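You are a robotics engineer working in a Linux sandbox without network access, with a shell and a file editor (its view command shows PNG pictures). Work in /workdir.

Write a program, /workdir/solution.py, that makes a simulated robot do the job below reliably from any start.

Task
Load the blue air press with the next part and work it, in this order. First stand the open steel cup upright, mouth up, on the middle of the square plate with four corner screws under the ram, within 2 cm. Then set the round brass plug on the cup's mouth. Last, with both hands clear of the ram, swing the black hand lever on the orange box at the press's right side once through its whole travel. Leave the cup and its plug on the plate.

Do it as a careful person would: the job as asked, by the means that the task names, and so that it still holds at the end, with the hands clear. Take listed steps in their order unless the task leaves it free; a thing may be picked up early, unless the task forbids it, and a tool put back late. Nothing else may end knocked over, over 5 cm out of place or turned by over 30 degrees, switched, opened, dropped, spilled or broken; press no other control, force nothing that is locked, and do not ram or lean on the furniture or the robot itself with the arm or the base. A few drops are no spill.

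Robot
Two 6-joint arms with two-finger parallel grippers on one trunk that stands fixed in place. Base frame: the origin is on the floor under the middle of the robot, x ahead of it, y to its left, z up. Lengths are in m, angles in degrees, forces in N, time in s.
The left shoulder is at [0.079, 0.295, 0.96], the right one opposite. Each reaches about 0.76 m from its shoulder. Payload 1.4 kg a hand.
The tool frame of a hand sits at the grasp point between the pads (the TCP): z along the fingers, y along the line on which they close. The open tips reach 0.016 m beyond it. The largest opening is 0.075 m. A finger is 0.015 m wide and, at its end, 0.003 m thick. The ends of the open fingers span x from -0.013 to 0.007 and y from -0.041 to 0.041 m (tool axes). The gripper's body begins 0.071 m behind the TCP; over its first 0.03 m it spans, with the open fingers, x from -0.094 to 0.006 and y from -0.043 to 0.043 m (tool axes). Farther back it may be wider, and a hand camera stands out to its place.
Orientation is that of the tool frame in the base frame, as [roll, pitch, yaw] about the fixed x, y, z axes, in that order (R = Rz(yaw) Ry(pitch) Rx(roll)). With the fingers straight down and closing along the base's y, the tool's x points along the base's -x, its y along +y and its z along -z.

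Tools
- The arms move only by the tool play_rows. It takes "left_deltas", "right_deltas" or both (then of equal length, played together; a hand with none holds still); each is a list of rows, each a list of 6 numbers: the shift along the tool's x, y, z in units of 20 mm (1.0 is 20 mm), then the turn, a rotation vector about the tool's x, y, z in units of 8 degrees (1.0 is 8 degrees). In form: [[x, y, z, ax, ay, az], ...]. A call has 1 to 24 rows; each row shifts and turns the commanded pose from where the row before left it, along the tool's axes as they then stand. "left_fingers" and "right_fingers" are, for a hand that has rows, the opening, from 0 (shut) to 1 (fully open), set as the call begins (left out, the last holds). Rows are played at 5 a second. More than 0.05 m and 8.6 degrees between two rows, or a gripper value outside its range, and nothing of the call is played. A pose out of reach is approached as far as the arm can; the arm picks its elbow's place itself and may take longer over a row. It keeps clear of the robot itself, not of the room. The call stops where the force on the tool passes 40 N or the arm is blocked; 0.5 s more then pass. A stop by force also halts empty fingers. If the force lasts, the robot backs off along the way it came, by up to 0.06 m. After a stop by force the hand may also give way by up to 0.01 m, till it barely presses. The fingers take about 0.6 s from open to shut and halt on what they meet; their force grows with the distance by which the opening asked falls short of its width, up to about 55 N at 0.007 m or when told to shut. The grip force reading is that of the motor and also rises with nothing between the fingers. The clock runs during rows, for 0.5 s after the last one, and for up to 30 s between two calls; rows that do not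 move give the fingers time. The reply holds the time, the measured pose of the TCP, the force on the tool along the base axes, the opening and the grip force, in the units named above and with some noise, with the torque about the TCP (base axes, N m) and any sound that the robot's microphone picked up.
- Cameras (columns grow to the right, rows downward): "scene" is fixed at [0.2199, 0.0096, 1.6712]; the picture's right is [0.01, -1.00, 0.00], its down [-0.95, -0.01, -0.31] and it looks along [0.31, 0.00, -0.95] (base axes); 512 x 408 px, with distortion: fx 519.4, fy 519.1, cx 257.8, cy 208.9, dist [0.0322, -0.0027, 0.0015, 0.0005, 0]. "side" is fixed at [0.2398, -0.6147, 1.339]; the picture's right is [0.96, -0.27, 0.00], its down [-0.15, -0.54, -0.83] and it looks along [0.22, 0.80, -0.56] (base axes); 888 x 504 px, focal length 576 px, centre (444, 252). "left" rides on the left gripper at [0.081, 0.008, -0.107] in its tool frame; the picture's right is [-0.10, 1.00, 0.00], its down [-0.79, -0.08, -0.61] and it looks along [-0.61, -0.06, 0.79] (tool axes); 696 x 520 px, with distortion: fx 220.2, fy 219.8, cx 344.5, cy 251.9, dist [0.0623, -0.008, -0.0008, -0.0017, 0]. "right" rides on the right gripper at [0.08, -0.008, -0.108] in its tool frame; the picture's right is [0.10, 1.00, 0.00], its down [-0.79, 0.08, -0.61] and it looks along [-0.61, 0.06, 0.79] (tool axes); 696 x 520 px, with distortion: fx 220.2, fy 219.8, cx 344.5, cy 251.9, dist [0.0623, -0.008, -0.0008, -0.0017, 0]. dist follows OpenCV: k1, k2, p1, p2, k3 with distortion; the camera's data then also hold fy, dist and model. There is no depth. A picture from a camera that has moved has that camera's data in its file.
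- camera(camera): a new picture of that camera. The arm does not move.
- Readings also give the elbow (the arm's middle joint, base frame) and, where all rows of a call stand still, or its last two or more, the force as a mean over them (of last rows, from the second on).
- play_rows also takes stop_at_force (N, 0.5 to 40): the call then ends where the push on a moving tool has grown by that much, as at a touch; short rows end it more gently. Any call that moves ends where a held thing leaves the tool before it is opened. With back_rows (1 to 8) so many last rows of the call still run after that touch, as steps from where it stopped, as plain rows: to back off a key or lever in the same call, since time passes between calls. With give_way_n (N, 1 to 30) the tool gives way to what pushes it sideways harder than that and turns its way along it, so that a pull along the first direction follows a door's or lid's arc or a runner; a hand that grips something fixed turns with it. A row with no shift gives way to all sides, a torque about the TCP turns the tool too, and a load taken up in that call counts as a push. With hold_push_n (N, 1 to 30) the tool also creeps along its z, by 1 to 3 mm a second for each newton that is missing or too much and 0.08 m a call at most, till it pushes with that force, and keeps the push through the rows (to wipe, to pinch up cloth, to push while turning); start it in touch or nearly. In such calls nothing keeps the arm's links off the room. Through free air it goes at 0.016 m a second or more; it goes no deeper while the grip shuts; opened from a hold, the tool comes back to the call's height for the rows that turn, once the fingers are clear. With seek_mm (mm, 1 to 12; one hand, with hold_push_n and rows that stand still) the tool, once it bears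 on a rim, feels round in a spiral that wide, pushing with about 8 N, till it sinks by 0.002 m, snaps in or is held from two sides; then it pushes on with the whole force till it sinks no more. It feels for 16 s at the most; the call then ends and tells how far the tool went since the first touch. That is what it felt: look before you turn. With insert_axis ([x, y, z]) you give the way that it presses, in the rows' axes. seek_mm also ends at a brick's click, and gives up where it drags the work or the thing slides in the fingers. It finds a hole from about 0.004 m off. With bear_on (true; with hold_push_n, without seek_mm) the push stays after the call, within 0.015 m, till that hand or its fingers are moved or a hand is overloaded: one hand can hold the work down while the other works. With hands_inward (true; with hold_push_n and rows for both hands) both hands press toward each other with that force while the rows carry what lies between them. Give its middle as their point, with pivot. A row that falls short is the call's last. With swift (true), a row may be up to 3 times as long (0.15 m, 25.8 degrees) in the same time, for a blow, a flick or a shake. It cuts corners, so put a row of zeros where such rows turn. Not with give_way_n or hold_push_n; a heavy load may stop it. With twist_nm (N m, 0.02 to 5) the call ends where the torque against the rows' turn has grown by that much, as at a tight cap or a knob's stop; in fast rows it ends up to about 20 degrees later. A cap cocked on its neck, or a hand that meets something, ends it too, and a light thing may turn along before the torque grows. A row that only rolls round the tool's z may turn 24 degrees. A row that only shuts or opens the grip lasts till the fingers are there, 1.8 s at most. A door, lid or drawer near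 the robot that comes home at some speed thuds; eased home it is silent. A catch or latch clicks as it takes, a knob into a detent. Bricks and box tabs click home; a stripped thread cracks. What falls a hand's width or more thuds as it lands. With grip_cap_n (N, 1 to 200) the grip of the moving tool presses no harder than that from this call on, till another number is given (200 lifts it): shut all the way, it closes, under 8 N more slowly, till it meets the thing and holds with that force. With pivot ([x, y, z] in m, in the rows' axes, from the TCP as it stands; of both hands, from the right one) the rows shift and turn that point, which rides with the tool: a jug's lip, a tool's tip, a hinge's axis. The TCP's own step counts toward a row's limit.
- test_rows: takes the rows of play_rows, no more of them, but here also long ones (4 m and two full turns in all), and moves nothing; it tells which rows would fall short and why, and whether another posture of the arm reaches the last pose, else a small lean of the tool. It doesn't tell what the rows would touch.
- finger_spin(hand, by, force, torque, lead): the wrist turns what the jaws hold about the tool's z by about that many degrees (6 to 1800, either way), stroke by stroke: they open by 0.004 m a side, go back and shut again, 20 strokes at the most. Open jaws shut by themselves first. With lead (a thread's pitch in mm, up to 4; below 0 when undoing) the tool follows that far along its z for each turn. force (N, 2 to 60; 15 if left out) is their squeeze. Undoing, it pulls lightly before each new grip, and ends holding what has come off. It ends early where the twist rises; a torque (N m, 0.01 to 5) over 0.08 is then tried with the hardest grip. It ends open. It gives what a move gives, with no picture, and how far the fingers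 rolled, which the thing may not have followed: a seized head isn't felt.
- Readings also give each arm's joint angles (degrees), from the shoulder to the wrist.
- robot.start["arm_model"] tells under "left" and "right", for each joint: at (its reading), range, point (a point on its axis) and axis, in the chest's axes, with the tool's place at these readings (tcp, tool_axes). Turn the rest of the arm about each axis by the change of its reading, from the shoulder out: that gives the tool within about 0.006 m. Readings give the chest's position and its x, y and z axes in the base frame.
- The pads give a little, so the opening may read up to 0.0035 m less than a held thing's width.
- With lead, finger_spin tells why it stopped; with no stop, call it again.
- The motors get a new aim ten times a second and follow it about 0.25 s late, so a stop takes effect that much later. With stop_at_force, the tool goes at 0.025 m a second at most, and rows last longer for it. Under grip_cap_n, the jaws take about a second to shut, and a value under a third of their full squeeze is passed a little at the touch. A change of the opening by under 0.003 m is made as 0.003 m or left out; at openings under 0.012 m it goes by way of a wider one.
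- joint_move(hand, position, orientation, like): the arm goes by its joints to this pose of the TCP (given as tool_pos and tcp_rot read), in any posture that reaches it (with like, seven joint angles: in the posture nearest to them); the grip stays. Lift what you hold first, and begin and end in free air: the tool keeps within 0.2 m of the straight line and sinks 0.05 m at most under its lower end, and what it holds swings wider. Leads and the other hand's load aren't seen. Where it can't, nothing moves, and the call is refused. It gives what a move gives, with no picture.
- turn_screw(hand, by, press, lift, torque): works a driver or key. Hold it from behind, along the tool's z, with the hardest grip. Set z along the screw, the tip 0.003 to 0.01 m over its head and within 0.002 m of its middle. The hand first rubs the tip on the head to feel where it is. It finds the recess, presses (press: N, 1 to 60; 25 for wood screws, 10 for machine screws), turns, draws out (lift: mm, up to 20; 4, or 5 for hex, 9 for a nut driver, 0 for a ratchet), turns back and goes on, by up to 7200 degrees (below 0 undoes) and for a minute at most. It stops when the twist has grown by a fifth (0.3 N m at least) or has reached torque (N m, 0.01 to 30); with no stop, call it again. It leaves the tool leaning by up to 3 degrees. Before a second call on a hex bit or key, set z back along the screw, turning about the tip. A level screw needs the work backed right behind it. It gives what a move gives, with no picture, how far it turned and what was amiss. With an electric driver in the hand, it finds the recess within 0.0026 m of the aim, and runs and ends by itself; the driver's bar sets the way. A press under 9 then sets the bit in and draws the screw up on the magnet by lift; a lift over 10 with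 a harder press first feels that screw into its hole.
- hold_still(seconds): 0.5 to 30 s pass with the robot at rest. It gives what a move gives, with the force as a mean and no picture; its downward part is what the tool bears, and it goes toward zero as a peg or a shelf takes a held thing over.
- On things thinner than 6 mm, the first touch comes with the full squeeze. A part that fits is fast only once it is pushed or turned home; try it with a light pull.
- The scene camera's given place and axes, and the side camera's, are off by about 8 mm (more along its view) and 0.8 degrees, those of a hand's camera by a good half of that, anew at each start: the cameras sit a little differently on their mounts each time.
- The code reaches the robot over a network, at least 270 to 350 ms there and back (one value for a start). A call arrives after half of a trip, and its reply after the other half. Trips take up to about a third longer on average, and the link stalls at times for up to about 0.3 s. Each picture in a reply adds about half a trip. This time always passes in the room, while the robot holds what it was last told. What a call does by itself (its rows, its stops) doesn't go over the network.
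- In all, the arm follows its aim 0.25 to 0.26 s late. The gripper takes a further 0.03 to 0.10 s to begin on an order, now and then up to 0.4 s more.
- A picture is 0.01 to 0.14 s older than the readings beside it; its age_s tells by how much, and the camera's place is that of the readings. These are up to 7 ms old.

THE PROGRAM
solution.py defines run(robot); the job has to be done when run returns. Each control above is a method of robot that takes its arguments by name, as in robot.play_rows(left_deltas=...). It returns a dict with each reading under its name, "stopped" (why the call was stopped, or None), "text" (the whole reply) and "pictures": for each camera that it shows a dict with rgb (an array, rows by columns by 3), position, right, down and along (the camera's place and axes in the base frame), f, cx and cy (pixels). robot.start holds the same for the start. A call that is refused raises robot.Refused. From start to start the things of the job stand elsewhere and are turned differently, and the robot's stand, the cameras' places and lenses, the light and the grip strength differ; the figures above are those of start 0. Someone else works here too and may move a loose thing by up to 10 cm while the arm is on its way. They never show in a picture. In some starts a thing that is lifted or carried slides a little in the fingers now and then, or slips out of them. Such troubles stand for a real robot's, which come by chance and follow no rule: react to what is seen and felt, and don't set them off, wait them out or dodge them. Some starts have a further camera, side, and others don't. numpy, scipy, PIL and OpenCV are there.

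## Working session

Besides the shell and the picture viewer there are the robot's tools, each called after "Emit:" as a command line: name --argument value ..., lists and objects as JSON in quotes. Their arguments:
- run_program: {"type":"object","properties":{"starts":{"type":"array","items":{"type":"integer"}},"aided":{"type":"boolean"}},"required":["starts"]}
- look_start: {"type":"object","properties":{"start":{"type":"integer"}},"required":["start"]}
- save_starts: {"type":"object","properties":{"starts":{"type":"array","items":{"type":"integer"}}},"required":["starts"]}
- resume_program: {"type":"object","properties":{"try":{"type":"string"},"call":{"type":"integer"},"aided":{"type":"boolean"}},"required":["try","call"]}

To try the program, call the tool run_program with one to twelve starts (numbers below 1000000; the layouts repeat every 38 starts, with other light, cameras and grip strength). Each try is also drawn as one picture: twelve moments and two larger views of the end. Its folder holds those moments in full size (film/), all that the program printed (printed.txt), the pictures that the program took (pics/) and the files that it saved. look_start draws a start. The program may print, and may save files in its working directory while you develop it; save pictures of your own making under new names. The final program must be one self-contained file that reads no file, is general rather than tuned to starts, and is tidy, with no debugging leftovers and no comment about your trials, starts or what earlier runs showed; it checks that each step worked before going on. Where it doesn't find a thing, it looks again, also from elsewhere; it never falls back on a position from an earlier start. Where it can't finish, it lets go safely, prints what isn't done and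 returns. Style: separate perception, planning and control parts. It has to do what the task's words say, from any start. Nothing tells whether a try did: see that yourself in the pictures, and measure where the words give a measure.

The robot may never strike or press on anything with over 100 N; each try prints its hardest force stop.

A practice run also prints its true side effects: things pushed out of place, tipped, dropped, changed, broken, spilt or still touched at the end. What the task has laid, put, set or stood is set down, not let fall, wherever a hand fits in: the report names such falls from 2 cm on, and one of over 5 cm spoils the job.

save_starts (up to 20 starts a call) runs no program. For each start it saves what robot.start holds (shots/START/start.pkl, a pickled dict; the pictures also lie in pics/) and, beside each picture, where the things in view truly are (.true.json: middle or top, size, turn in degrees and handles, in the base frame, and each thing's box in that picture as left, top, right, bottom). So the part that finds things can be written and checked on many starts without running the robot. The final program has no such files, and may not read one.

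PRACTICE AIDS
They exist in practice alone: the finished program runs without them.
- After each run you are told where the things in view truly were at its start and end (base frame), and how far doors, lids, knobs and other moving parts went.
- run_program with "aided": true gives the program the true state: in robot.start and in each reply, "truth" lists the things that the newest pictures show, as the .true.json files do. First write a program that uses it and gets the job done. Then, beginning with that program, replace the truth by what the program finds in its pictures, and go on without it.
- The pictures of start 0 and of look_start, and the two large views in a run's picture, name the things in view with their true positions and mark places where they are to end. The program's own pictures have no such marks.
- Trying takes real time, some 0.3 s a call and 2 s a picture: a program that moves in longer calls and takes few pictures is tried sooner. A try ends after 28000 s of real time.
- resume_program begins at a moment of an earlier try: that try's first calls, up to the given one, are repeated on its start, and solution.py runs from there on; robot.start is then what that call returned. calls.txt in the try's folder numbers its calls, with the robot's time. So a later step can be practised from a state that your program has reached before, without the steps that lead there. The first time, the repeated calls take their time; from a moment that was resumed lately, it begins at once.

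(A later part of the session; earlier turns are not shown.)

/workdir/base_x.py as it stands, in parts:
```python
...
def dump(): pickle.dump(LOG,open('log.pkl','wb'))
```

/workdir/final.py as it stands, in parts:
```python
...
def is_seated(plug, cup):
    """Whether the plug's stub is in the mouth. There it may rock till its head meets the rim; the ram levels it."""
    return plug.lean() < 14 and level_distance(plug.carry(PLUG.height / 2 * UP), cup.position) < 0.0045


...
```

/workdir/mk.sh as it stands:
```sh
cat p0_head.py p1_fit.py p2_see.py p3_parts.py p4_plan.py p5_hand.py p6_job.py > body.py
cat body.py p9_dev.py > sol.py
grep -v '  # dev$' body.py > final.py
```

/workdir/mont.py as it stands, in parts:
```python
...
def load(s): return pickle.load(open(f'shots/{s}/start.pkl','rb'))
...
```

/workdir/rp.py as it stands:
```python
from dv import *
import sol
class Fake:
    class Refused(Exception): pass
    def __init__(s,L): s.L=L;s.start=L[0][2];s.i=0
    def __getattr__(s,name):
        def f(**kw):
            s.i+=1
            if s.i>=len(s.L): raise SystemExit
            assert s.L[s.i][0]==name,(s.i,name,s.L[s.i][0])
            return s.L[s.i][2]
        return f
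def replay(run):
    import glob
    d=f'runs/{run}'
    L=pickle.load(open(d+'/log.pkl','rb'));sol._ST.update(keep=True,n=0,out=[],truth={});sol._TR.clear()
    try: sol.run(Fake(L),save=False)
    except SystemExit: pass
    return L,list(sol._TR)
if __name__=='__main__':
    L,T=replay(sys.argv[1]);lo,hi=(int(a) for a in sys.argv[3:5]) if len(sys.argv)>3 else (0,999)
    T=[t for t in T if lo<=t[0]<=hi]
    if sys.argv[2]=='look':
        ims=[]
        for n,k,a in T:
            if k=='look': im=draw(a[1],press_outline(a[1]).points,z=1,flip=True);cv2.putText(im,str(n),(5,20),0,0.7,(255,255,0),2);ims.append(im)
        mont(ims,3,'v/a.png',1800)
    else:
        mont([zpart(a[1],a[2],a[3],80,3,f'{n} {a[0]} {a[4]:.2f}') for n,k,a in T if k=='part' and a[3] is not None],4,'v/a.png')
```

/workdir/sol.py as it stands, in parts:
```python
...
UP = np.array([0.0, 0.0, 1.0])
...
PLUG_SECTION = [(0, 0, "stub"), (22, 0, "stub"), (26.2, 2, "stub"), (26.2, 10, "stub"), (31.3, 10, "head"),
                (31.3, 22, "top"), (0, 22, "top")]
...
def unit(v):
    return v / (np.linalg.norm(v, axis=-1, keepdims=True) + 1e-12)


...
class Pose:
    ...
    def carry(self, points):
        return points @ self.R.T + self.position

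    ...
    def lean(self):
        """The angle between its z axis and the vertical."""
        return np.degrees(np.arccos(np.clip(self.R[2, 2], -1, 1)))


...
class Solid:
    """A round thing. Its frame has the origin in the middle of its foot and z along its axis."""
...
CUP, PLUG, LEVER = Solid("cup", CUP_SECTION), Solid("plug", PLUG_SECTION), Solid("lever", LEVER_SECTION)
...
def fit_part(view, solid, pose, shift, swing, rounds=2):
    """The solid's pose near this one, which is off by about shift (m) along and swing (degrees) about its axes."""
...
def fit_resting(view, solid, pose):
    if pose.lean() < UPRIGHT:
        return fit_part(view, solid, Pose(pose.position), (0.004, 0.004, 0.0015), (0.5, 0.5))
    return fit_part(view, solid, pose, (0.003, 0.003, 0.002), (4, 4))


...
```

Emit:
run_program --starts '[64,91,73,74,75,76,77,78,79,80,81,82]' --aided true

```text
start 64: the program ran to its end; ended at 201 s after 73 calls; force stops 0; side effects: none; picture: runs/027_start64/film.png
truly, at the start (base frame, m): steel housing middle [0.48, 0.132, 0.81], turned -69.0 degrees; press bolster top [0.61, 0.005, 0.795], turned -90.0 degrees; brass end plug middle [0.63, 0.188, 0.791], turned -90.0 degrees; press lever middle [0.529, -0.27, 0.723], turned to -25.0 degrees (shut -25.0, open 25.0)
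truly, at the end (base frame, m): steel housing middle [0.61, 0.008, 0.825], turned -77.0 degrees; press bolster top [0.61, 0.005, 0.795], turned -90.0 degrees; brass end plug middle [0.61, 0.008, 0.858], turned -107.0 degrees; press lever middle [0.529, -0.27, 0.657], turned to 25.0 degrees (shut -25.0, open 25.0)
truly, parts that move: press lever turns from -25 (shut) to 25 (open) degrees: -25 at the start, -25 to 25 on the way, 25 at the end; press ram slides from 0 (shut) to 420 (open) mm: 249.8 at the start, 249.8 to 366.5 on the way, 366.5 at the end
Setback: the cup was not where it had been
Done: the cup and its plug stand on the plate, and the lever is swung.

start 91: the program ran to its end; ended at 235 s after 84 calls; force stops 0; side effects: none; picture: runs/027_start91/film.png
truly, at the start (base frame, m): steel housing middle [0.55, 0.204, 0.81], turned 13.0 degrees; press bolster top [0.66, 0.005, 0.795], turned -90.0 degrees; brass end plug middle [0.68, 0.178, 0.791], turned -90.0 degrees; press lever middle [0.579, -0.27, 0.723], turned to -25.0 degrees (shut -25.0, open 25.0)
truly, at the end (base frame, m): steel housing middle [0.664, -0.003, 0.825], turned -14.0 degrees; press bolster top [0.66, 0.005, 0.795], turned -90.0 degrees; brass end plug middle [0.664, -0.003, 0.858], turned -107.0 degrees; press lever middle [0.579, -0.27, 0.657], turned to 25.0 degrees (shut -25.0, open 25.0)
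truly, parts that move: press lever turns from -25 (shut) to 25 (open) degrees: -25 at the start, -25 to 25 on the way, 25 at the end; press ram slides from 0 (shut) to 420 (open) mm: 366.5 at the start, 366.5 to 366.5 on the way, 366.5 at the end
Setback: the left arm was stopped in row 5 (left hand): the held thing left the tool
Done: the cup and its plug stand on the plate, and the lever is swung.

start 73: the program ran to its end; ended at 184 s after 66 calls; force stops 0; side effects: none; picture: runs/027_start73/film.png
truly, at the start (base frame, m): steel housing middle [0.432, 0.232, 0.81], turned -42.0 degrees; press bolster top [0.56, 0.105, 0.795], turned -90.0 degrees; brass end plug middle [0.58, 0.287, 0.791], turned -90.0 degrees; press lever middle [0.479, -0.17, 0.723], turned to -25.0 degrees (shut -25.0, open 25.0)
truly, at the end (base frame, m): steel housing middle [0.561, 0.102, 0.825], turned -54.0 degrees; press bolster top [0.56, 0.105, 0.795], turned -90.0 degrees; brass end plug middle [0.561, 0.102, 0.858], turned -110.0 degrees; press lever middle [0.479, -0.17, 0.657], turned to 25.0 degrees (shut -25.0, open 25.0); press ram middle [0.56, 0.105, 1.04], slid to 0.3665 (shut 0.0, open 0.42)
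truly, parts that move: press lever turns from -25 (shut) to 25 (open) degrees: -25 at the start, -25 to 25 on the way, 25 at the end; press ram slides from 0 (shut) to 420 (open) mm: 236 at the start, 236 to 366.5 on the way, 366.5 at the end
Done: the cup and its plug stand on the plate, and the lever is swung.

start 74: the program ran to its end; ended at 193 s after 70 calls; force stops 0; side effects: none; picture: runs/027_start74/film.png
truly, at the start (base frame, m): steel housing middle [0.519, 0.16, 0.81], turned 161.0 degrees; press bolster top [0.61, 0.005, 0.795], turned -90.0 degrees; brass end plug middle [0.63, 0.189, 0.791], turned -90.0 degrees; press lever middle [0.529, -0.27, 0.723], turned to -25.0 degrees (shut -25.0, open 25.0)
truly, at the end (base frame, m): steel housing middle [0.611, 0.006, 0.825], turned 157.0 degrees; press bolster top [0.61, 0.005, 0.795], turned -90.0 degrees; brass end plug middle [0.611, 0.006, 0.858], turned -109.0 degrees; press lever middle [0.529, -0.27, 0.657], turned to 25.0 degrees (shut -25.0, open 25.0)
truly, parts that move: press lever turns from -25 (shut) to 25 (open) degrees: -25 at the start, -25 to 25 on the way, 25 at the end; press ram slides from 0 (shut) to 420 (open) mm: 241.3 at the start, 241.3 to 366.5 on the way, 366.5 at the end
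Done: the cup and its plug stand on the plate, and the lever is swung.

start 75: the program ran to its end; ended at 180 s after 64 calls; force stops 0; side effects: none; picture: runs/027_start75/film.png
truly, at the start (base frame, m): steel housing middle [0.476, 0.158, 0.81], turned 26.0 degrees; press bolster top [0.61, 0.055, 0.795], turned -90.0 degrees; brass end plug middle [0.63, 0.232, 0.791], turned -90.0 degrees; press lever middle [0.529, -0.22, 0.723], turned to -25.0 degrees (shut -25.0, open 25.0)
truly, at the end (base frame, m): steel housing middle [0.616, 0.053, 0.825], turned 23.0 degrees; press bolster top [0.61, 0.055, 0.795], turned -90.0 degrees; brass end plug middle [0.616, 0.053, 0.858], turned -105.0 degrees; press lever middle [0.529, -0.22, 0.657], turned to 25.0 degrees (shut -25.0, open 25.0); press ram middle [0.61, 0.055, 1.04], slid to 0.3665 (shut 0.0, open 0.42)
truly, parts that move: press lever turns from -25 (shut) to 25 (open) degrees: -25 at the start, -25 to 25 on the way, 25 at the end; press ram slides from 0 (shut) to 420 (open) mm: 240.3 at the start, 240.3 to 366.5 on the way, 366.5 at the end
Done: the cup and its plug stand on the plate, and the lever is swung.

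start 76: the program ran to its end; ended at 178 s after 63 calls; force stops 0; side effects: none; picture: runs/027_start76/film.png
truly, at the start (base frame, m): steel housing middle [0.476, 0.138, 0.81], turned 150.0 degrees; press bolster top [0.61, 0.055, 0.795], turned -90.0 degrees; brass end plug middle [0.63, 0.239, 0.791], turned -90.0 degrees; press lever middle [0.529, -0.22, 0.723], turned to -25.0 degrees (shut -25.0, open 25.0)
truly, at the end (base frame, m): steel housing middle [0.611, 0.056, 0.825], turned 146.0 degrees; press bolster top [0.61, 0.055, 0.795], turned -90.0 degrees; brass end plug middle [0.611, 0.056, 0.858], turned -108.0 degrees; press lever middle [0.529, -0.22, 0.657], turned to 25.0 degrees (shut -25.0, open 25.0); press ram middle [0.61, 0.055, 1.04], slid to 0.3665 (shut 0.0, open 0.42)
truly, parts that move: press lever turns from -25 (shut) to 25 (open) degrees: -25 at the start, -25 to 25 on the way, 25 at the end; press ram slides from 0 (shut) to 420 (open) mm: 253 at the start, 253 to 366.5 on the way, 366.5 at the end
Done: the cup and its plug stand on the plate, and the lever is swung.

start 77: the program ran to its end; ended at 192 s after 66 calls; force stops 0; side effects: none; picture: runs/027_start77/film.png
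truly, at the start (base frame, m): steel housing middle [0.522, 0.284, 0.81], turned -4.0 degrees; press bolster top [0.66, 0.105, 0.795], turned -90.0 degrees; brass end plug middle [0.68, 0.287, 0.791], turned -90.0 degrees; press lever middle [0.579, -0.17, 0.723], turned to -25.0 degrees (shut -25.0, open 25.0)
truly, at the end (base frame, m): steel housing middle [0.663, 0.103, 0.825], turned -19.0 degrees; press bolster top [0.66, 0.105, 0.795], turned -90.0 degrees; brass end plug middle [0.663, 0.103, 0.858], turned -107.0 degrees; press lever middle [0.579, -0.17, 0.657], turned to 25.0 degrees (shut -25.0, open 25.0); press ram middle [0.66, 0.105, 1.04], slid to 0.3665 (shut 0.0, open 0.42)
truly, parts that move: press lever turns from -25 (shut) to 25 (open) degrees: -25 at the start, -25 to 25 on the way, 25 at the end; press ram slides from 0 (shut) to 420 (open) mm: 259.3 at the start, 259.3 to 366.5 on the way, 366.5 at the end
Done: the cup and its plug stand on the plate, and the lever is swung.

start 78: the program ran to its end; ended at 256 s after 96 calls; force stops 0; side effects: none; picture: runs/027_start78/film.png
truly, at the start (base frame, m): steel housing middle [0.462, 0.191, 0.81], turned -54.0 degrees; press bolster top [0.56, 0.005, 0.795], turned -90.0 degrees; brass end plug middle [0.58, 0.189, 0.791], turned -90.0 degrees; press lever middle [0.479, -0.27, 0.723], turned to -25.0 degrees (shut -25.0, open 25.0); hex plug middle [0.58, 0.615, 0.737], turned -90.0 degrees
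truly, at the end (base frame, m): steel housing middle [0.554, 0.015, 0.825], turned -71.0 degrees; press bolster top [0.56, 0.005, 0.795], turned -90.0 degrees; brass end plug middle [0.554, 0.015, 0.858], turned -108.0 degrees; press lever middle [0.479, -0.27, 0.657], turned to 25.0 degrees (shut -25.0, open 25.0); press ram middle [0.56, 0.005, 1.04], slid to 0.3665 (shut 0.0, open 0.42)
truly, parts that move: press lever turns from -25 (shut) to 25 (open) degrees: -25 at the start, -25 to 25 on the way, 25 at the end; press ram slides from 0 (shut) to 420 (open) mm: 0 at the start, 0 to 366.5 on the way, 366.5 at the end
Done: the cup and its plug stand on the plate, and the lever is swung.

start 79: the program ran to its end; ended at 239 s after 94 calls; force stops 0; side effects: none; picture: runs/027_start79/film.png
truly, at the start (base frame, m): steel housing middle [0.49, 0.112, 0.81], turned -56.0 degrees; press bolster top [0.61, 0.055, 0.795], turned -90.0 degrees; brass end plug middle [0.63, 0.238, 0.791], turned -90.0 degrees; press lever middle [0.529, -0.22, 0.723], turned to -25.0 degrees (shut -25.0, open 25.0)
truly, at the end (base frame, m): steel housing middle [0.611, 0.056, 0.825], turned -57.0 degrees; press bolster top [0.61, 0.055, 0.795], turned -90.0 degrees; brass end plug middle [0.611, 0.056, 0.858], turned -103.0 degrees; press lever middle [0.529, -0.22, 0.657], turned to 25.0 degrees (shut -25.0, open 25.0); press ram middle [0.61, 0.055, 1.04], slid to 0.3665 (shut 0.0, open 0.42)
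truly, parts that move: press lever turns from -25 (shut) to 25 (open) degrees: -25 at the start, -25 to 25 on the way, 25 at the end; press ram slides from 0 (shut) to 420 (open) mm: 366.5 at the start, 366.5 to 366.5 on the way, 366.5 at the end
Setback: the left arm was stopped in row 12 (left hand): the held thing left the tool
Done: the cup and its plug stand on the plate, and the lever is swung.

start 80: the program ran to its end; ended at 223 s after 82 calls; force stops 0; side effects: none; picture: runs/027_start80/film.png
truly, at the start (base frame, m): steel housing middle [0.534, 0.239, 0.81], turned -137.0 degrees; press bolster top [0.66, 0.055, 0.795], turned -90.0 degrees; brass end plug middle [0.68, 0.215, 0.791], turned -90.0 degrees; press lever middle [0.579, -0.22, 0.723], turned to -25.0 degrees (shut -25.0, open 25.0)
truly, at the end (base frame, m): steel housing middle [0.66, 0.059, 0.825], turned -152.0 degrees; press bolster top [0.66, 0.055, 0.795], turned -90.0 degrees; brass end plug middle [0.66, 0.059, 0.858], turned -38.0 degrees; press lever middle [0.579, -0.22, 0.657], turned to 25.0 degrees (shut -25.0, open 25.0)
truly, parts that move: press lever turns from -25 (shut) to 25 (open) degrees: -25 at the start, -25 to 25 on the way, 25 at the end; press ram slides from 0 (shut) to 420 (open) mm: 366.5 at the start, 366.5 to 366.5 on the way, 366.5 at the end
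Setback: the left arm was stopped in row 8 (left hand): the held thing left the tool
Done: the cup and its plug stand on the plate, and the lever is swung.

start 81: the program ran to its end; ended at 246 s after 90 calls; force stops 0; side effects: none; picture: runs/027_start81/film.png
truly, at the start (base frame, m): steel housing middle [0.478, 0.11, 0.81], turned -103.0 degrees; press bolster top [0.61, 0.105, 0.795], turned -90.0 degrees; brass end plug middle [0.63, 0.292, 0.791], turned -90.0 degrees; press lever middle [0.529, -0.17, 0.723], turned to -25.0 degrees (shut -25.0, open 25.0)
truly, at the end (base frame, m): steel housing middle [0.606, 0.096, 0.825], turned -95.0 degrees; press bolster top [0.61, 0.105, 0.795], turned -90.0 degrees; brass end plug middle [0.606, 0.096, 0.858], turned -107.0 degrees; press lever middle [0.529, -0.17, 0.657], turned to 25.0 degrees (shut -25.0, open 25.0); press ram middle [0.61, 0.105, 1.04], slid to 0.3665 (shut 0.0, open 0.42)
truly, parts that move: press lever turns from -25 (shut) to 25 (open) degrees: -25 at the start, -25 to 25 on the way, 25 at the end; press ram slides from 0 (shut) to 420 (open) mm: 0 at the start, 0 to 366.5 on the way, 366.5 at the end
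Setback: the cup was not where it had been
Setback: the left arm was stopped in row 10 (left hand): the held thing left the tool
Done: the cup and its plug stand on the plate, and the lever is swung.

start 82: the program ran to its end; ended at 182 s after 62 calls; force stops 0; side effects: none; picture: runs/027_start82/film.png
truly, at the start (base frame, m): steel housing middle [0.462, 0.187, 0.81], turned -29.0 degrees; press bolster top [0.56, 0.005, 0.795], turned -90.0 degrees; brass end plug middle [0.58, 0.185, 0.791], turned -90.0 degrees; press lever middle [0.479, -0.27, 0.723], turned to -25.0 degrees (shut -25.0, open 25.0); hex plug middle [0.58, 0.615, 0.737], turned -90.0 degrees
truly, at the end (base frame, m): steel housing middle [0.565, 0.006, 0.825], turned -45.0 degrees; press bolster top [0.56, 0.005, 0.795], turned -90.0 degrees; brass end plug middle [0.565, 0.006, 0.858], turned -109.0 degrees; press lever middle [0.479, -0.27, 0.657], turned to 25.0 degrees (shut -25.0, open 25.0); press ram middle [0.56, 0.005, 1.04], slid to 0.3665 (shut 0.0, open 0.42)
truly, parts that move: press lever turns from -25 (shut) to 25 (open) degrees: -25 at the start, -25 to 25 on the way, 25 at the end; press ram slides from 0 (shut) to 420 (open) mm: 233.9 at the start, 233.9 to 366.5 on the way, 366.5 at the end
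Done: the cup and its plug stand on the plate, and the lever is swung.
```

```bash
cd /workdir && cp final.py solution.py; for s in 78 81 80 79; do echo == $s; grep -E "RES|lined|landed|seen|grip|SETBACK|SOUND|held cup" runs/027_start$s/trace.txt | cut -c1-150; done; cut -c1-190 runs/027_start78/trace.txt | grep -v hue | sed -n '20,50p'
```

```text
== 78
5 grip -15.0 35.0 [ 0.   0.  44.1]
17       held cup [-95.7 183.9 809. ] lean 0.9 sh 0.72 err [ 0.8 -0.3  2.9] true tilt 0
22 grip -11.0 35.0 [-2.4  0.  22.6]
35 lined [-1.9 -5.7 -4.6]
37 lined [ 3.1 -0.6  1.8]
39 lined [2.  0.7 7.1]
41 lined [-1.8 -0.1  0.4]
43 lined [0.9 0.2 1.5]
43 RES before [-2.  1. 50.] tilt 7 cup [5. 4.]
44 landed [  2.7   0.1 -11.3]
44 RES down [ 0.  0. 39.] tilt 8 cup [5. 4.]
46 RES RELEASED [ 0.  0. 39.] tilt 8 cup [5. 4.]
50 seen [ 4.3 -2.2 67.7] 5.8
50 grip -30.0 35.0 [-2.4  0.  22.6]
67 lined [ 1.6 -5.  13.5]
69 lined [0.7 0.6 3.9]
69 RES before [-2.  1. 52.] tilt 5 cup [-6. 10.]
70 landed [  2.2   0.1 -11.2]
70 RES down [ 0. -1. 39.] tilt 5 cup [-6. 10.]
72 RES RELEASED [ 0. -1. 39.] tilt 6 cup [-6. 10.]
76 seen [ 2.9 -1.6 68.3] 3.7
88 SOUND None click
89 SOUND None snap
== 81
5 grip -26.0 35.0 [ 0.   0.  44.1]
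9 SETBACK the cup was not where it had been
13 grip -33.0 35.0 [ 0.   0.  44.1]
25       held cup [-128.   -65.3  806.8] lean 0.5 sh 0.76 err [0.3 0.6 2.7] true tilt 1
26 SETBACK the left arm was stopped in row 10 (left hand): the held thing left the tool
30 grip -22.0 35.0 [ 0.   0.  44.1]
44       held cup [  0.2 -10.2 805.2] lean 0.9 sh 0.75 err [0.7 1.8 1.1] true tilt 1
49 grip -1.0 35.0 [-2.4  0.  22.6]
62 lined [ 0.2 -4.   1.3]
64 lined [ 0.3 -0.6  1.2]
64 RES before [-2. -1. 49.] tilt 1 cup [-4. -7.]
65 landed [  1.    0.3 -10.1]
65 RES down [ 0.  0. 40.] tilt 1 cup [-4. -7.]
67 RES RELEASED [ 0. -1. 38.] tilt 9 cup [-4. -7.]
71 seen [ 1.8 -1.2 66.1] 8.1
82 SOUND None click
83 SOUND None snap
== 80
5 grip -7.0 47.0 [ 0.  0. 43.]
17       held cup [-125.5  185.1  806.8] lean 2.0 sh 0.70 err [1.6 0.9 1.6] true tilt 1
22 grip -8.0 49.0 [-5.2  0.  21.3]
35 SETBACK the left arm was stopped in row 8 (left hand): the held thing left the tool
39 grip -31.0 49.0 [-5.2  0.  21.3]
54 lined [-0.4 -2.6  7. ]
56 lined [ 1.  -0.7 -3. ]
56 RES before [-1. -1. 45.] tilt 2 cup [1. 4.]
57 landed [  1.9   0.6 -10.6]
57 RES down [ 1. -1. 40.] tilt 2 cup [1. 4.]
59 RES RELEASED [-1.  0. 39.] tilt 9 cup [1. 4.]
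63 seen [ 3.5 -1.4 67.5] 5.7
74 SOUND None click
75 SOUND None snap
== 79
5 grip -23.0 39.0 [ 0.   0.  43.8]
20       held cup [-125.4   60.1  807.1] lean 1.7 sh 0.66 err [1.4 0.6 3. ] true tilt 1
25 grip -6.0 43.0 [-4.1  0.  22. ]
34 SETBACK the left arm was stopped in row 12 (left hand): the held thing left the tool
38 grip -6.0 43.0 [-4.1  0.  22. ]
64 lined [ 1.8 -4.1  8.8]
66 lined [ 0.5  1.9 -0.7]
68 lined [-0.  -0.8  1.7]
68 RES before [-1. -1. 49.] tilt 1 cup [1. 1.]
69 landed [ 0.1  0.6 -9.8]
69 RES down [ 0.  0. 40.] tilt 1 cup [2. 1.]
71 RES RELEASED [ 0.  0. 40.] tilt 1 cup [2. 1.]
75 seen [ 2.  -0.9 67.9] 2.0
86 SOUND None click
87 SOUND None snap
13 t34.0 l at [-99.5 186.9 824. ] tilt 35.3 F [-4.5  1.7  0.9] gap 75.0 0.1 
14    look l at [-98.9 187.  824.1] shift [-20.   20.   -3.9] twist [0.5 2.3 1.1] sh 0.71
14        cup [-97.3 186.  781. ] lean 0.2 sh 0.70 err [ 0.8 -0.2  2.9] true tilt 0
15 t37.5 l at [-98.9 187.2 823.9] tilt 35.3 F [-4.6  1.8  0.7] gap 68.4 58.9 
16 t41.2 l at [-95.7 185.4 855.2] tilt 35.3 F [  0.7   0.3 -12.7] gap 68.4 58.5 
17    look l at [-96.2 185.  852.8] shift [-21.   19.7  -7.1] twist [0.5 2.9 1. ] sh 0.70
17       held cup [-95.7 183.9 809. ] lean 0.9 sh 0.72 err [ 0.8 -0.3  2.9] true tilt 0
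18 t56.7 l at [ -0.8  -0.1 838.7] tilt 34.5 F [-2.6  2.  -1.9] gap 68.4 58.5 
19 t58.9 l at [ -0.6   0.  838.8] tilt 34.5 F [-5.8  3.7 -1.5] gap 75.0 0.1 
20 t62.4 l at [-37.1  21.5 919.6] tilt 35.7 F [ 6.1 -3.1 -0.2] gap 75.0 0.2 
21 t66.6 l at [-231.2  177.8 1036.9] tilt 42.6 F [ 1.6 -2.2  1.7] gap 75.0 0.0 
22    look l at [-228.4  175.4 1038.8] shift [-18.9  17.3  -5.6] twist [1.  2.1 0.8] sh 0.78
22        cup [  7.8   1.8 794. ] lean 0.0 sh 0.88 err [ 2.7 -2.2  0.9] true tilt 0
22        plug [  6.1   0.3 850.8] lean 8.8 sh 0.35 err [ -12.2 -184.    70.7] true tilt 0
22        plug [ 20.5 184.3 779.2] lean 0.0 sh 0.69 err [ 0.5  0.3 -0.8] true tilt 0
22 grip -11.0 35.0 [-2.4  0.  22.6]
23 t74.0 l at [-14.  192.4 888.7] tilt 35.0 F [-6.2  0.8 -0.4] gap 75.0 0.0 
24    look l at [-15.  193.9 890.1] shift [-20.6  18.8  -4.6] twist [0.2 2.2 0.7] sh 0.65
24        plug [ 20.7 184.9 778.8] lean 0.1 sh 0.74 err [ 0.7  1.  -1.2] true tilt 0
25 t77.4 l at [  7.3 188.6 832.9] tilt 34.3 F [-6.3  1.   0.5] gap 75.0 0.0 
26    look l at [  8.1 189.2 833.7] shift [-20.1  19.5  -4.3] twist [0.2 2.2 0.7] sh 0.63
26        plug [ 20.6 185.2 779.2] lean 0.3 sh 0.79 err [ 0.5  1.2 -0.8] true tilt 0
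27 t82.1 l at [ 18.1 186.2 800.7] tilt 34.3 F [-5.8  1.4  1.1] gap 75.0 0.1 
28    look l at [ 19.  186.3 800.4] shift [-19.7  19.9  -5. ] twist [0.2 2.2 0.8] sh 0.72
28        plug [ 20.5 184.5 779.1] lean 0.7 sh 0.71 err [ 0.3  0.6 -0.9] true tilt 0
29 t85.3 l at [ 19.4 185.9 800.1] tilt 34.4 F [-6.2  1.4  1. ] gap 60.4 59.0 
30 t88.4 l at [ 18.8 186.6 826.1] tilt 33.6 F [-0.5 -0.2 -7. ] gap 60.4 58.7 
31    look l at [ 17.6 186.4 825.9] shift [-21.2  20.2  -5.6] twist [0.5 2.6 1. ] sh 0.61
31       held plug [ 18.  185.7 804.5] lean 0.6 sh 0.66 err [-0.9  0.7  1.5] true tilt 1
32 t93.7 l at [  9.4   3.3 912.9] tilt 36.4 F [-7.   4.6 -6.5] gap 60.2 57.2 
33    look l at [ 15.5   9.  909.7] shift [-15.6  26.3  -9.4] twist [0.8 2.2 0.9] sh 0.63
```

```bash
cd /workdir && cat > t16.py <<'E'
import sys,glob,pickle,numpy as np,sol,io,contextlib
from rp import replay
from sol import *
out=[]
for d in sys.argv[2:]:
    with contextlib.redirect_stdout(io.StringIO()): L,T=replay(d)
    O=np.array([t for t in L[0][2]['truth'] if t['name']=='press bolster'][0]['top'])*[1,1,0]
    byn={}
    for n,k,a in T:
        if k=='part' and a[3] is not None:
            tr={t['name']:t for t in L[n][2]['truth']}.get({'cup':'steel housing','plug':'brass end plug'}.get(a[2].name))
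            if tr is None: continue
            c=np.array(tr['centre'])-O
            if np.linalg.norm(a[3].carry(a[2].height/2*UP)-c)<0.013: byn.setdefault(n,{})[a[2].name]=(a[0],a[1],a[3],c,tr['tilt'])
    for n,r in byn.items():
        if 'plug' in r:
            tag,v,p,c,t=r['plug'];cup=r.get('cup')
            v=copy.copy(v);v.rgb=v.rgb.astype(np.uint8);v.log=None
            out.append((d,n,tag,v,p,c,t,None if cup is None else cup[2].carry(CUP.height/2*UP)-cup[3]))
pickle.dump(out,open(sys.argv[1],'wb'));print(len(out))
E
export OMP_NUM_THREADS=1; python t16.py v/pl1.pkl 027_start64 027_start73 027_start75 027_start77 027_start78 027_start80 & python t16.py v/pl2.pkl 027_start91 027_start74 027_start76 027_start79 027_start81 027_start82; wait
```

```text
91
83
```

```bash
cd /workdir && cmp final.py solution.py && cat > t17.py <<'E'
import sys,pickle,numpy as np,cv2
from sol import *
np.set_printoptions(precision=1,suppress=True,linewidth=200)
D=pickle.load(open('v/pl1.pkl','rb'))+pickle.load(open('v/pl2.pkl','rb'))
base=[(0,0,"stub"),(22,0,"stub"),(26.2,2,"stub"),(26.2,10,"stub"),(31.3,10,"head")]
V={'now':PLUG_SECTION,
 'ch1':base+[(31.3,21,"top"),(30.3,22,"top"),(0,22,"top")],
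 'ch1.5':base+[(31.3,20.5,"top"),(29.8,22,"top"),(0,22,"top")],
 'ch1h':base+[(31.3,21,"head"),(30.3,22,"top"),(0,22,"top")],
 'r31ch1':base[:4]+[(31.0,10,"head"),(31.0,21,"top"),(30.0,22,"top"),(0,22,"top")],
}
for name in sys.argv[1:]:
    S=Solid('plug',V[name]);R={}
    for d,n,tag,v,p,c,t,ce in D:
        v=copy.copy(v);v.rgb=v.rgb.astype(np.float32);v.log=np.log(cv2.GaussianBlur(v.rgb,(0,0),0.7)+12)
        dist=np.linalg.norm(v.camera.position-c)
        if tag=='held': q,sh=fit_part(v,S,p,(0.003,0.0007,0.005),(1,4),1);k='held'
        elif c[2]>0.85: q,sh=fit_part(v,S,p,(0.003,0.003,0.003),(4,4),1);k='oncup near' if dist<0.26 else 'oncup far'
        else: q,sh=fit_resting(v,S,p);k='rest near' if dist<0.15 else 'rest far'
        e=q.carry(0.011*UP)-c
        if ce is not None and k!='rest far': e=e-ce*[1,1,0]
        f=unit((c-v.camera.position)*[1,1,0])
        R.setdefault(k,[]).append([e@f*1000,e@np.cross(UP,f)*1000,e[2]*1000,q.lean()-t,sh*100])
    for k,r in sorted(R.items()): print(name,k,len(r),'mean',np.mean(r,0),'sd',np.std(r,0))
E
export OMP_NUM_THREADS=1; (python t17.py now ch1 ch1h > v/o1.txt &  python t17.py ch1.5 r31ch1 > v/o2.txt; wait); cat v/o1.txt v/o2.txt
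```

```text
now held 62 mean [-0.5  0.5 -0.2  0.1 73. ] sd [0.8 0.5 0.8 0.8 6.9]
now oncup far 25 mean [ 0.8  0.1 -0.8 -1.2 65.6] sd [1.3 0.6 1.  2.2 5.7]
now oncup near 13 mean [ 2.6  0.2 -1.3 -0.1 59.5] sd [ 1.3  0.6  0.8  1.5 10.5]
now rest far 57 mean [ 0.8  0.5 -1.   0.2 74.5] sd [1.1 0.4 0.9 0.1 6.9]
now rest near 17 mean [-0.1  0.6  0.   0.6 71.2] sd [0.9 0.7 0.6 0.2 7. ]
ch1 held 62 mean [-2.7  0.4  0.7  0.4 65.6] sd [1.8 0.5 1.1 0.9 5.9]
ch1 oncup far 25 mean [ 0.7  0.1 -0.5 -1.1 66.8] sd [1.3 0.6 0.9 2.  5.9]
ch1 oncup near 13 mean [ 1.6  0.2 -0.6 -0.1 59.8] sd [1.4 0.6 0.7 1.5 8.7]
ch1 rest far 57 mean [ 0.2  0.6 -0.1  0.2 73.5] sd [1.6 0.3 1.2 0.1 5.4]
ch1 rest near 17 mean [-2.1  0.5  0.7  0.5 62.5] sd [1.6 0.6 0.7 0.2 5.6]
ch1h held 62 mean [-0.2  0.5 -0.2  0.5 71.6] sd [1.  0.5 0.8 1.2 7.6]
ch1h oncup far 25 mean [ 0.8  0.1 -0.6 -0.9 58.3] sd [1.3 0.7 1.  2.2 7.2]
ch1h oncup near 13 mean [ 1.7  0.2 -0.7  0.1 57.1] sd [ 1.2  0.6  0.7  1.8 10.8]
ch1h rest far 57 mean [ 0.6  0.5 -0.5  0.7 66.7] sd [1.1 0.3 0.8 0.5 5.8]
ch1h rest near 17 mean [-0.3  0.6  0.2  0.9 70. ] sd [1.6 0.8 0.8 0.2 6.3]
ch1.5 held 62 mean [-1.6  0.5  0.4  0.5 60.1] sd [2.6 0.5 1.3 1.2 4.4]
ch1.5 oncup far 25 mean [ 0.5  0.1 -0.2 -1.  66.9] sd [1.3 0.6 0.9 1.9 6. ]
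ch1.5 oncup near 13 mean [ 1.2  0.2 -0.2  0.1 58.9] sd [1.3 0.6 0.8 1.5 8.1]
ch1.5 rest far 57 mean [ 0.2  0.6  0.1  0.2 69. ] sd [1.7 0.4 1.2 0.2 5.9]
ch1.5 rest near 17 mean [-0.4  0.5  0.3  0.8 57.7] sd [2.2 0.7 1.2 0.3 4.4]
r31ch1 held 62 mean [-2.6  0.4  0.7  0.2 66.3] sd [1.2 0.5 0.9 0.7 6.4]
r31ch1 oncup far 25 mean [ 0.5  0.1 -0.3 -1.  64.5] sd [1.3 0.6 0.9 2.  6.2]
r31ch1 oncup near 13 mean [ 0.5  0.2 -0.  -0.  59.3] sd [1.4 0.6 0.7 1.6 9.5]
r31ch1 rest far 57 mean [-0.3  0.6  0.3  0.2 73.3] sd [1.8 0.3 1.3 0.1 5.2]
r31ch1 rest near 17 mean [-1.5  0.3  0.5  0.5 64.5] sd [3.1 0.6 1.5 0.5 5.4]
```

```bash
cd /workdir && sed -i 's/cup.position) < 0.0045$/cup.position) < 0.006/' p4_plan.py && grep -n "def is_seated" -A3 p4_plan.py && sh mk.sh && cp final.py solution.py && mkdir -p old/v19 && cp p[0-9]*.py old/v19/ && python -c "import solution" && grep -c "trace\|truth" solution.py; awk 'length>128' solution.py | wc -l
```

```text
205:def is_seated(plug, cup):
206-    """Whether the plug's stub is in the mouth. There it may rock till its head meets the rim; the ram levels it."""
207-    return plug.lean() < 14 and level_distance(plug.carry(PLUG.height / 2 * UP), cup.position) < 0.006
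0
0
```

Emit:
run_program --starts '[1003,1010,1017,1024,1031,1038,1045,1052,1059,1066,1073,1080]'

```text
start 1003: the program ran to its end; ended at 185 s after 65 calls; force stops 0; side effects: none; picture: runs/028_start1003/film.png
truly, at the start (base frame, m): steel housing middle [0.55, 0.204, 0.81], turned 13.0 degrees; press bolster top [0.66, 0.005, 0.795], turned -90.0 degrees; brass end plug middle [0.68, 0.178, 0.791], turned -90.0 degrees; press lever middle [0.579, -0.27, 0.723], turned to -25.0 degrees (shut -25.0, open 25.0)
truly, at the end (base frame, m): steel housing middle [0.662, 0.002, 0.825], turned -3.0 degrees; press bolster top [0.66, 0.005, 0.795], turned -90.0 degrees; brass end plug middle [0.662, 0.002, 0.858], turned -106.0 degrees; press lever middle [0.579, -0.27, 0.657], turned to 25.0 degrees (shut -25.0, open 25.0)
truly, parts that move: press lever turns from -25 (shut) to 25 (open) degrees: -25 at the start, -25 to 25 on the way, 25 at the end; press ram slides from 0 (shut) to 420 (open) mm: 366.5 at the start, 366.5 to 366.5 on the way, 366.5 at the end
Done: the cup and its plug stand on the plate, and the lever is swung.

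start 1010: the program ran to its end; ended at 188 s after 66 calls; force stops 0; side effects: none; picture: runs/028_start1010/film.png
truly, at the start (base frame, m): steel housing middle [0.522, 0.209, 0.81], turned -169.0 degrees; press bolster top [0.66, 0.055, 0.795], turned -90.0 degrees; brass end plug middle [0.68, 0.24, 0.791], turned -90.0 degrees; press lever middle [0.579, -0.22, 0.723], turned to -25.0 degrees (shut -25.0, open 25.0)
truly, at the end (base frame, m): steel housing middle [0.661, 0.055, 0.825], turned 180.0 degrees; press bolster top [0.66, 0.055, 0.795], turned -90.0 degrees; brass end plug middle [0.661, 0.055, 0.858], turned -107.0 degrees; press lever middle [0.579, -0.22, 0.657], turned to 25.0 degrees (shut -25.0, open 25.0)
truly, parts that move: press lever turns from -25 (shut) to 25 (open) degrees: -25 at the start, -25 to 25 on the way, 25 at the end; press ram slides from 0 (shut) to 420 (open) mm: 231.8 at the start, 231.8 to 366.5 on the way, 366.5 at the end
Done: the cup and its plug stand on the plate, and the lever is swung.

start 1017: the program ran to its end; ended at 220 s after 85 calls; force stops 0; side effects: none; picture: runs/028_start1017/film.png
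truly, at the start (base frame, m): steel housing middle [0.529, 0.186, 0.81], turned -143.0 degrees; press bolster top [0.66, 0.105, 0.795], turned -90.0 degrees; brass end plug middle [0.668, 0.247, 0.791], turned -90.0 degrees; press lever middle [0.579, -0.17, 0.723], turned to -25.0 degrees (shut -25.0, open 25.0)
truly, at the end (base frame, m): steel housing middle [0.66, 0.108, 0.825], turned -150.0 degrees; press bolster top [0.66, 0.105, 0.795], turned -90.0 degrees; brass end plug middle [0.66, 0.108, 0.858], turned -82.0 degrees; press lever middle [0.579, -0.17, 0.657], turned to 25.0 degrees (shut -25.0, open 25.0); press ram middle [0.66, 0.105, 1.04], slid to 0.3665 (shut 0.0, open 0.42)
truly, parts that move: press lever turns from -25 (shut) to 25 (open) degrees: -25 at the start, -25 to 25 on the way, 25 at the end; press ram slides from 0 (shut) to 420 (open) mm: 227.6 at the start, 227.6 to 366.5 on the way, 366.5 at the end
Setback: the left arm was stopped in row 5 (left hand): the held thing left the tool
Done: the cup and its plug stand on the plate, and the lever is swung.

start 1024: the program ran to its end; ended at 186 s after 68 calls; force stops 0; side effects: none; picture: runs/028_start1024/film.png
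truly, at the start (base frame, m): steel housing middle [0.519, 0.16, 0.81], turned 161.0 degrees; press bolster top [0.61, 0.005, 0.795], turned -90.0 degrees; brass end plug middle [0.63, 0.189, 0.791], turned -90.0 degrees; press lever middle [0.529, -0.27, 0.723], turned to -25.0 degrees (shut -25.0, open 25.0)
truly, at the end (base frame, m): steel housing middle [0.609, 0.007, 0.825], turned 149.0 degrees; press bolster top [0.61, 0.005, 0.795], turned -90.0 degrees; brass end plug middle [0.609, 0.007, 0.858], turned -106.0 degrees; press lever middle [0.529, -0.27, 0.657], turned to 25.0 degrees (shut -25.0, open 25.0); press ram middle [0.61, 0.005, 1.04], slid to 0.3665 (shut 0.0, open 0.42)
truly, parts that move: press lever turns from -25 (shut) to 25 (open) degrees: -25 at the start, -25 to 25 on the way, 25 at the end; press ram slides from 0 (shut) to 420 (open) mm: 247.7 at the start, 247.7 to 366.5 on the way, 366.5 at the end
Done: the cup and its plug stand on the plate, and the lever is swung.

start 1031: the program ran to its end; ended at 215 s after 80 calls; force stops 0; side effects: none; picture: runs/028_start1031/film.png
truly, at the start (base frame, m): steel housing middle [0.478, 0.11, 0.81], turned -103.0 degrees; press bolster top [0.61, 0.105, 0.795], turned -90.0 degrees; brass end plug middle [0.63, 0.292, 0.791], turned -90.0 degrees; press lever middle [0.529, -0.17, 0.723], turned to -25.0 degrees (shut -25.0, open 25.0)
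truly, at the end (base frame, m): steel housing middle [0.608, 0.098, 0.825], turned -98.0 degrees; press bolster top [0.61, 0.105, 0.795], turned -90.0 degrees; brass end plug middle [0.608, 0.098, 0.858], turned -109.0 degrees; press lever middle [0.529, -0.17, 0.657], turned to 25.0 degrees (shut -25.0, open 25.0); press ram middle [0.61, 0.105, 1.04], slid to 0.3665 (shut 0.0, open 0.42)
truly, parts that move: press lever turns from -25 (shut) to 25 (open) degrees: -25 at the start, -25 to 25 on the way, 25 at the end; press ram slides from 0 (shut) to 420 (open) mm: 242.4 at the start, 242.4 to 366.5 on the way, 366.5 at the end
Setback: the left arm was stopped in row 4 (left hand): the held thing left the tool
Done: the cup and its plug stand on the plate, and the lever is swung.

start 1038: the program ran to its end; ended at 208 s after 77 calls; force stops 0; side effects: none; picture: runs/028_start1038/film.png
truly, at the start (base frame, m): steel housing middle [0.49, 0.128, 0.81], turned -73.0 degrees; press bolster top [0.61, 0.105, 0.795], turned -90.0 degrees; brass end plug middle [0.63, 0.292, 0.791], turned -90.0 degrees; press lever middle [0.529, -0.17, 0.723], turned to -25.0 degrees (shut -25.0, open 25.0)
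truly, at the end (base frame, m): steel housing middle [0.605, 0.101, 0.825], turned -65.0 degrees; press bolster top [0.61, 0.105, 0.795], turned -90.0 degrees; brass end plug middle [0.605, 0.101, 0.858], turned -109.0 degrees; press lever middle [0.529, -0.17, 0.657], turned to 25.0 degrees (shut -25.0, open 25.0); press ram middle [0.61, 0.105, 1.04], slid to 0.3665 (shut 0.0, open 0.42)
truly, parts that move: press lever turns from -25 (shut) to 25 (open) degrees: -25 at the start, -25 to 25 on the way, 25 at the end; press ram slides from 0 (shut) to 420 (open) mm: 235 at the start, 235 to 366.5 on the way, 366.5 at the end
Setback: the cup was not where it had been
Done: the cup and its plug stand on the plate, and the lever is swung.

start 1045: the program ran to its end; ended at 179 s after 63 calls; force stops 0; side effects: none; picture: runs/028_start1045/film.png
truly, at the start (base frame, m): steel housing middle [0.422, 0.273, 0.81], turned 175.0 degrees; press bolster top [0.56, 0.055, 0.795], turned -90.0 degrees; brass end plug middle [0.58, 0.219, 0.791], turned -90.0 degrees; press lever middle [0.479, -0.22, 0.723], turned to -25.0 degrees (shut -25.0, open 25.0)
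truly, at the end (base frame, m): steel housing middle [0.561, 0.051, 0.825], turned 152.0 degrees; press bolster top [0.56, 0.055, 0.795], turned -90.0 degrees; brass end plug middle [0.561, 0.051, 0.858], turned -105.0 degrees; press lever middle [0.479, -0.22, 0.657], turned to 25.0 degrees (shut -25.0, open 25.0); press ram middle [0.56, 0.055, 1.04], slid to 0.3665 (shut 0.0, open 0.42)
truly, parts that move: press lever turns from -25 (shut) to 25 (open) degrees: -25 at the start, -25 to 25 on the way, 25 at the end; press ram slides from 0 (shut) to 420 (open) mm: 244.5 at the start, 244.5 to 366.5 on the way, 366.5 at the end
Done: the cup and its plug stand on the plate, and the lever is swung.

start 1052: the program ran to its end; ended at 198 s after 74 calls; force stops 0; side effects: none; picture: runs/028_start1052/film.png
truly, at the start (base frame, m): steel housing middle [0.48, 0.132, 0.81], turned -69.0 degrees; press bolster top [0.61, 0.005, 0.795], turned -90.0 degrees; brass end plug middle [0.63, 0.188, 0.791], turned -90.0 degrees; press lever middle [0.529, -0.27, 0.723], turned to -25.0 degrees (shut -25.0, open 25.0)
truly, at the end (base frame, m): steel housing middle [0.612, 0.003, 0.825], turned -85.0 degrees; press bolster top [0.61, 0.005, 0.795], turned -90.0 degrees; brass end plug middle [0.612, 0.003, 0.858], turned -107.0 degrees; press lever middle [0.529, -0.27, 0.657], turned to 25.0 degrees (shut -25.0, open 25.0)
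truly, parts that move: press lever turns from -25 (shut) to 25 (open) degrees: -25 at the start, -25 to 25 on the way, 25 at the end; press ram slides from 0 (shut) to 420 (open) mm: 366.5 at the start, 366.5 to 366.5 on the way, 366.5 at the end
Setback: the cup was not where it had been
Done: the cup and its plug stand on the plate, and the lever is swung.

start 1059: the program ran to its end; ended at 177 s after 65 calls; force stops 0; side effects: none; picture: runs/028_start1059/film.png
truly, at the start (base frame, m): steel housing middle [0.44, 0.223, 0.81], turned -170.0 degrees; press bolster top [0.56, 0.055, 0.795], turned -90.0 degrees; brass end plug middle [0.58, 0.237, 0.791], turned -90.0 degrees; press lever middle [0.479, -0.22, 0.723], turned to -25.0 degrees (shut -25.0, open 25.0)
truly, at the end (base frame, m): steel housing middle [0.562, 0.06, 0.825], turned 175.0 degrees; press bolster top [0.56, 0.055, 0.795], turned -90.0 degrees; brass end plug middle [0.562, 0.06, 0.858], turned -109.0 degrees; press lever middle [0.479, -0.22, 0.657], turned to 25.0 degrees (shut -25.0, open 25.0); press ram middle [0.56, 0.055, 1.04], slid to 0.3665 (shut 0.0, open 0.42)
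truly, parts that move: press lever turns from -25 (shut) to 25 (open) degrees: -25 at the start, -25 to 25 on the way, 25 at the end; press ram slides from 0 (shut) to 420 (open) mm: 243.4 at the start, 243.4 to 366.5 on the way, 366.5 at the end
Done: the cup and its plug stand on the plate, and the lever is swung.

start 1066: the program ran to its end; ended at 192 s after 72 calls; force stops 0; side effects: none; picture: runs/028_start1066/film.png
truly, at the start (base frame, m): steel housing middle [0.462, 0.191, 0.81], turned -54.0 degrees; press bolster top [0.56, 0.005, 0.795], turned -90.0 degrees; brass end plug middle [0.58, 0.189, 0.791], turned -90.0 degrees; press lever middle [0.479, -0.27, 0.723], turned to -25.0 degrees (shut -25.0, open 25.0); hex plug middle [0.58, 0.615, 0.737], turned -90.0 degrees
truly, at the end (base frame, m): steel housing middle [0.56, 0.009, 0.825], turned -74.0 degrees; press bolster top [0.56, 0.005, 0.795], turned -90.0 degrees; brass end plug middle [0.56, 0.009, 0.858], turned -109.0 degrees; press lever middle [0.479, -0.27, 0.657], turned to 25.0 degrees (shut -25.0, open 25.0); press ram middle [0.56, 0.005, 1.04], slid to 0.3665 (shut 0.0, open 0.42)
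truly, parts that move: press lever turns from -25 (shut) to 25 (open) degrees: -25 at the start, -25 to 25 on the way, 25 at the end; press ram slides from 0 (shut) to 420 (open) mm: 366.5 at the start, 366.5 to 366.5 on the way, 366.5 at the end
Setback: the cup was not where it had been
Done: the cup and its plug stand on the plate, and the lever is swung.

start 1073: the program ran to its end; ended at 181 s after 63 calls; force stops 0; side effects: none; picture: runs/028_start1073/film.png
truly, at the start (base frame, m): steel housing middle [0.509, 0.25, 0.81], turned -87.0 degrees; press bolster top [0.61, 0.055, 0.795], turned -90.0 degrees; brass end plug middle [0.63, 0.238, 0.791], turned -90.0 degrees; press lever middle [0.529, -0.22, 0.723], turned to -25.0 degrees (shut -25.0, open 25.0)
truly, at the end (base frame, m): steel housing middle [0.609, 0.061, 0.825], turned -105.0 degrees; press bolster top [0.61, 0.055, 0.795], turned -90.0 degrees; brass end plug middle [0.609, 0.061, 0.858], turned -107.0 degrees; press lever middle [0.529, -0.22, 0.657], turned to 25.0 degrees (shut -25.0, open 25.0); press ram middle [0.61, 0.055, 1.04], slid to 0.3665 (shut 0.0, open 0.42)
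truly, parts that move: press lever turns from -25 (shut) to 25 (open) degrees: -25 at the start, -25 to 25 on the way, 25 at the end; press ram slides from 0 (shut) to 420 (open) mm: 366.5 at the start, 366.5 to 366.5 on the way, 366.5 at the end
Done: the cup and its plug stand on the plate, and the lever is swung.

start 1080: the program ran to its end; ended at 213 s after 82 calls; force stops 0; side effects: none; picture: runs/028_start1080/film.png
truly, at the start (base frame, m): steel housing middle [0.552, 0.311, 0.81], turned 29.0 degrees; press bolster top [0.66, 0.105, 0.795], turned -90.0 degrees; brass end plug middle [0.68, 0.274, 0.791], turned -90.0 degrees; press lever middle [0.579, -0.17, 0.723], turned to -25.0 degrees (shut -25.0, open 25.0)
truly, at the end (base frame, m): steel housing middle [0.661, 0.104, 0.825], turned 18.0 degrees; press bolster top [0.66, 0.105, 0.795], turned -90.0 degrees; brass end plug middle [0.661, 0.104, 0.858], turned -106.0 degrees; press lever middle [0.579, -0.17, 0.657], turned to 25.0 degrees (shut -25.0, open 25.0); press ram middle [0.66, 0.105, 1.04], slid to 0.3665 (shut 0.0, open 0.42)
truly, parts that move: press lever turns from -25 (shut) to 25 (open) degrees: -25 at the start, -25 to 25 on the way, 25 at the end; press ram slides from 0 (shut) to 420 (open) mm: 253 at the start, 253 to 366.5 on the way, 366.5 at the end
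Setback: the cup was not where it had been
Done: the cup and its plug stand on the plate, and the lever is swung.
```

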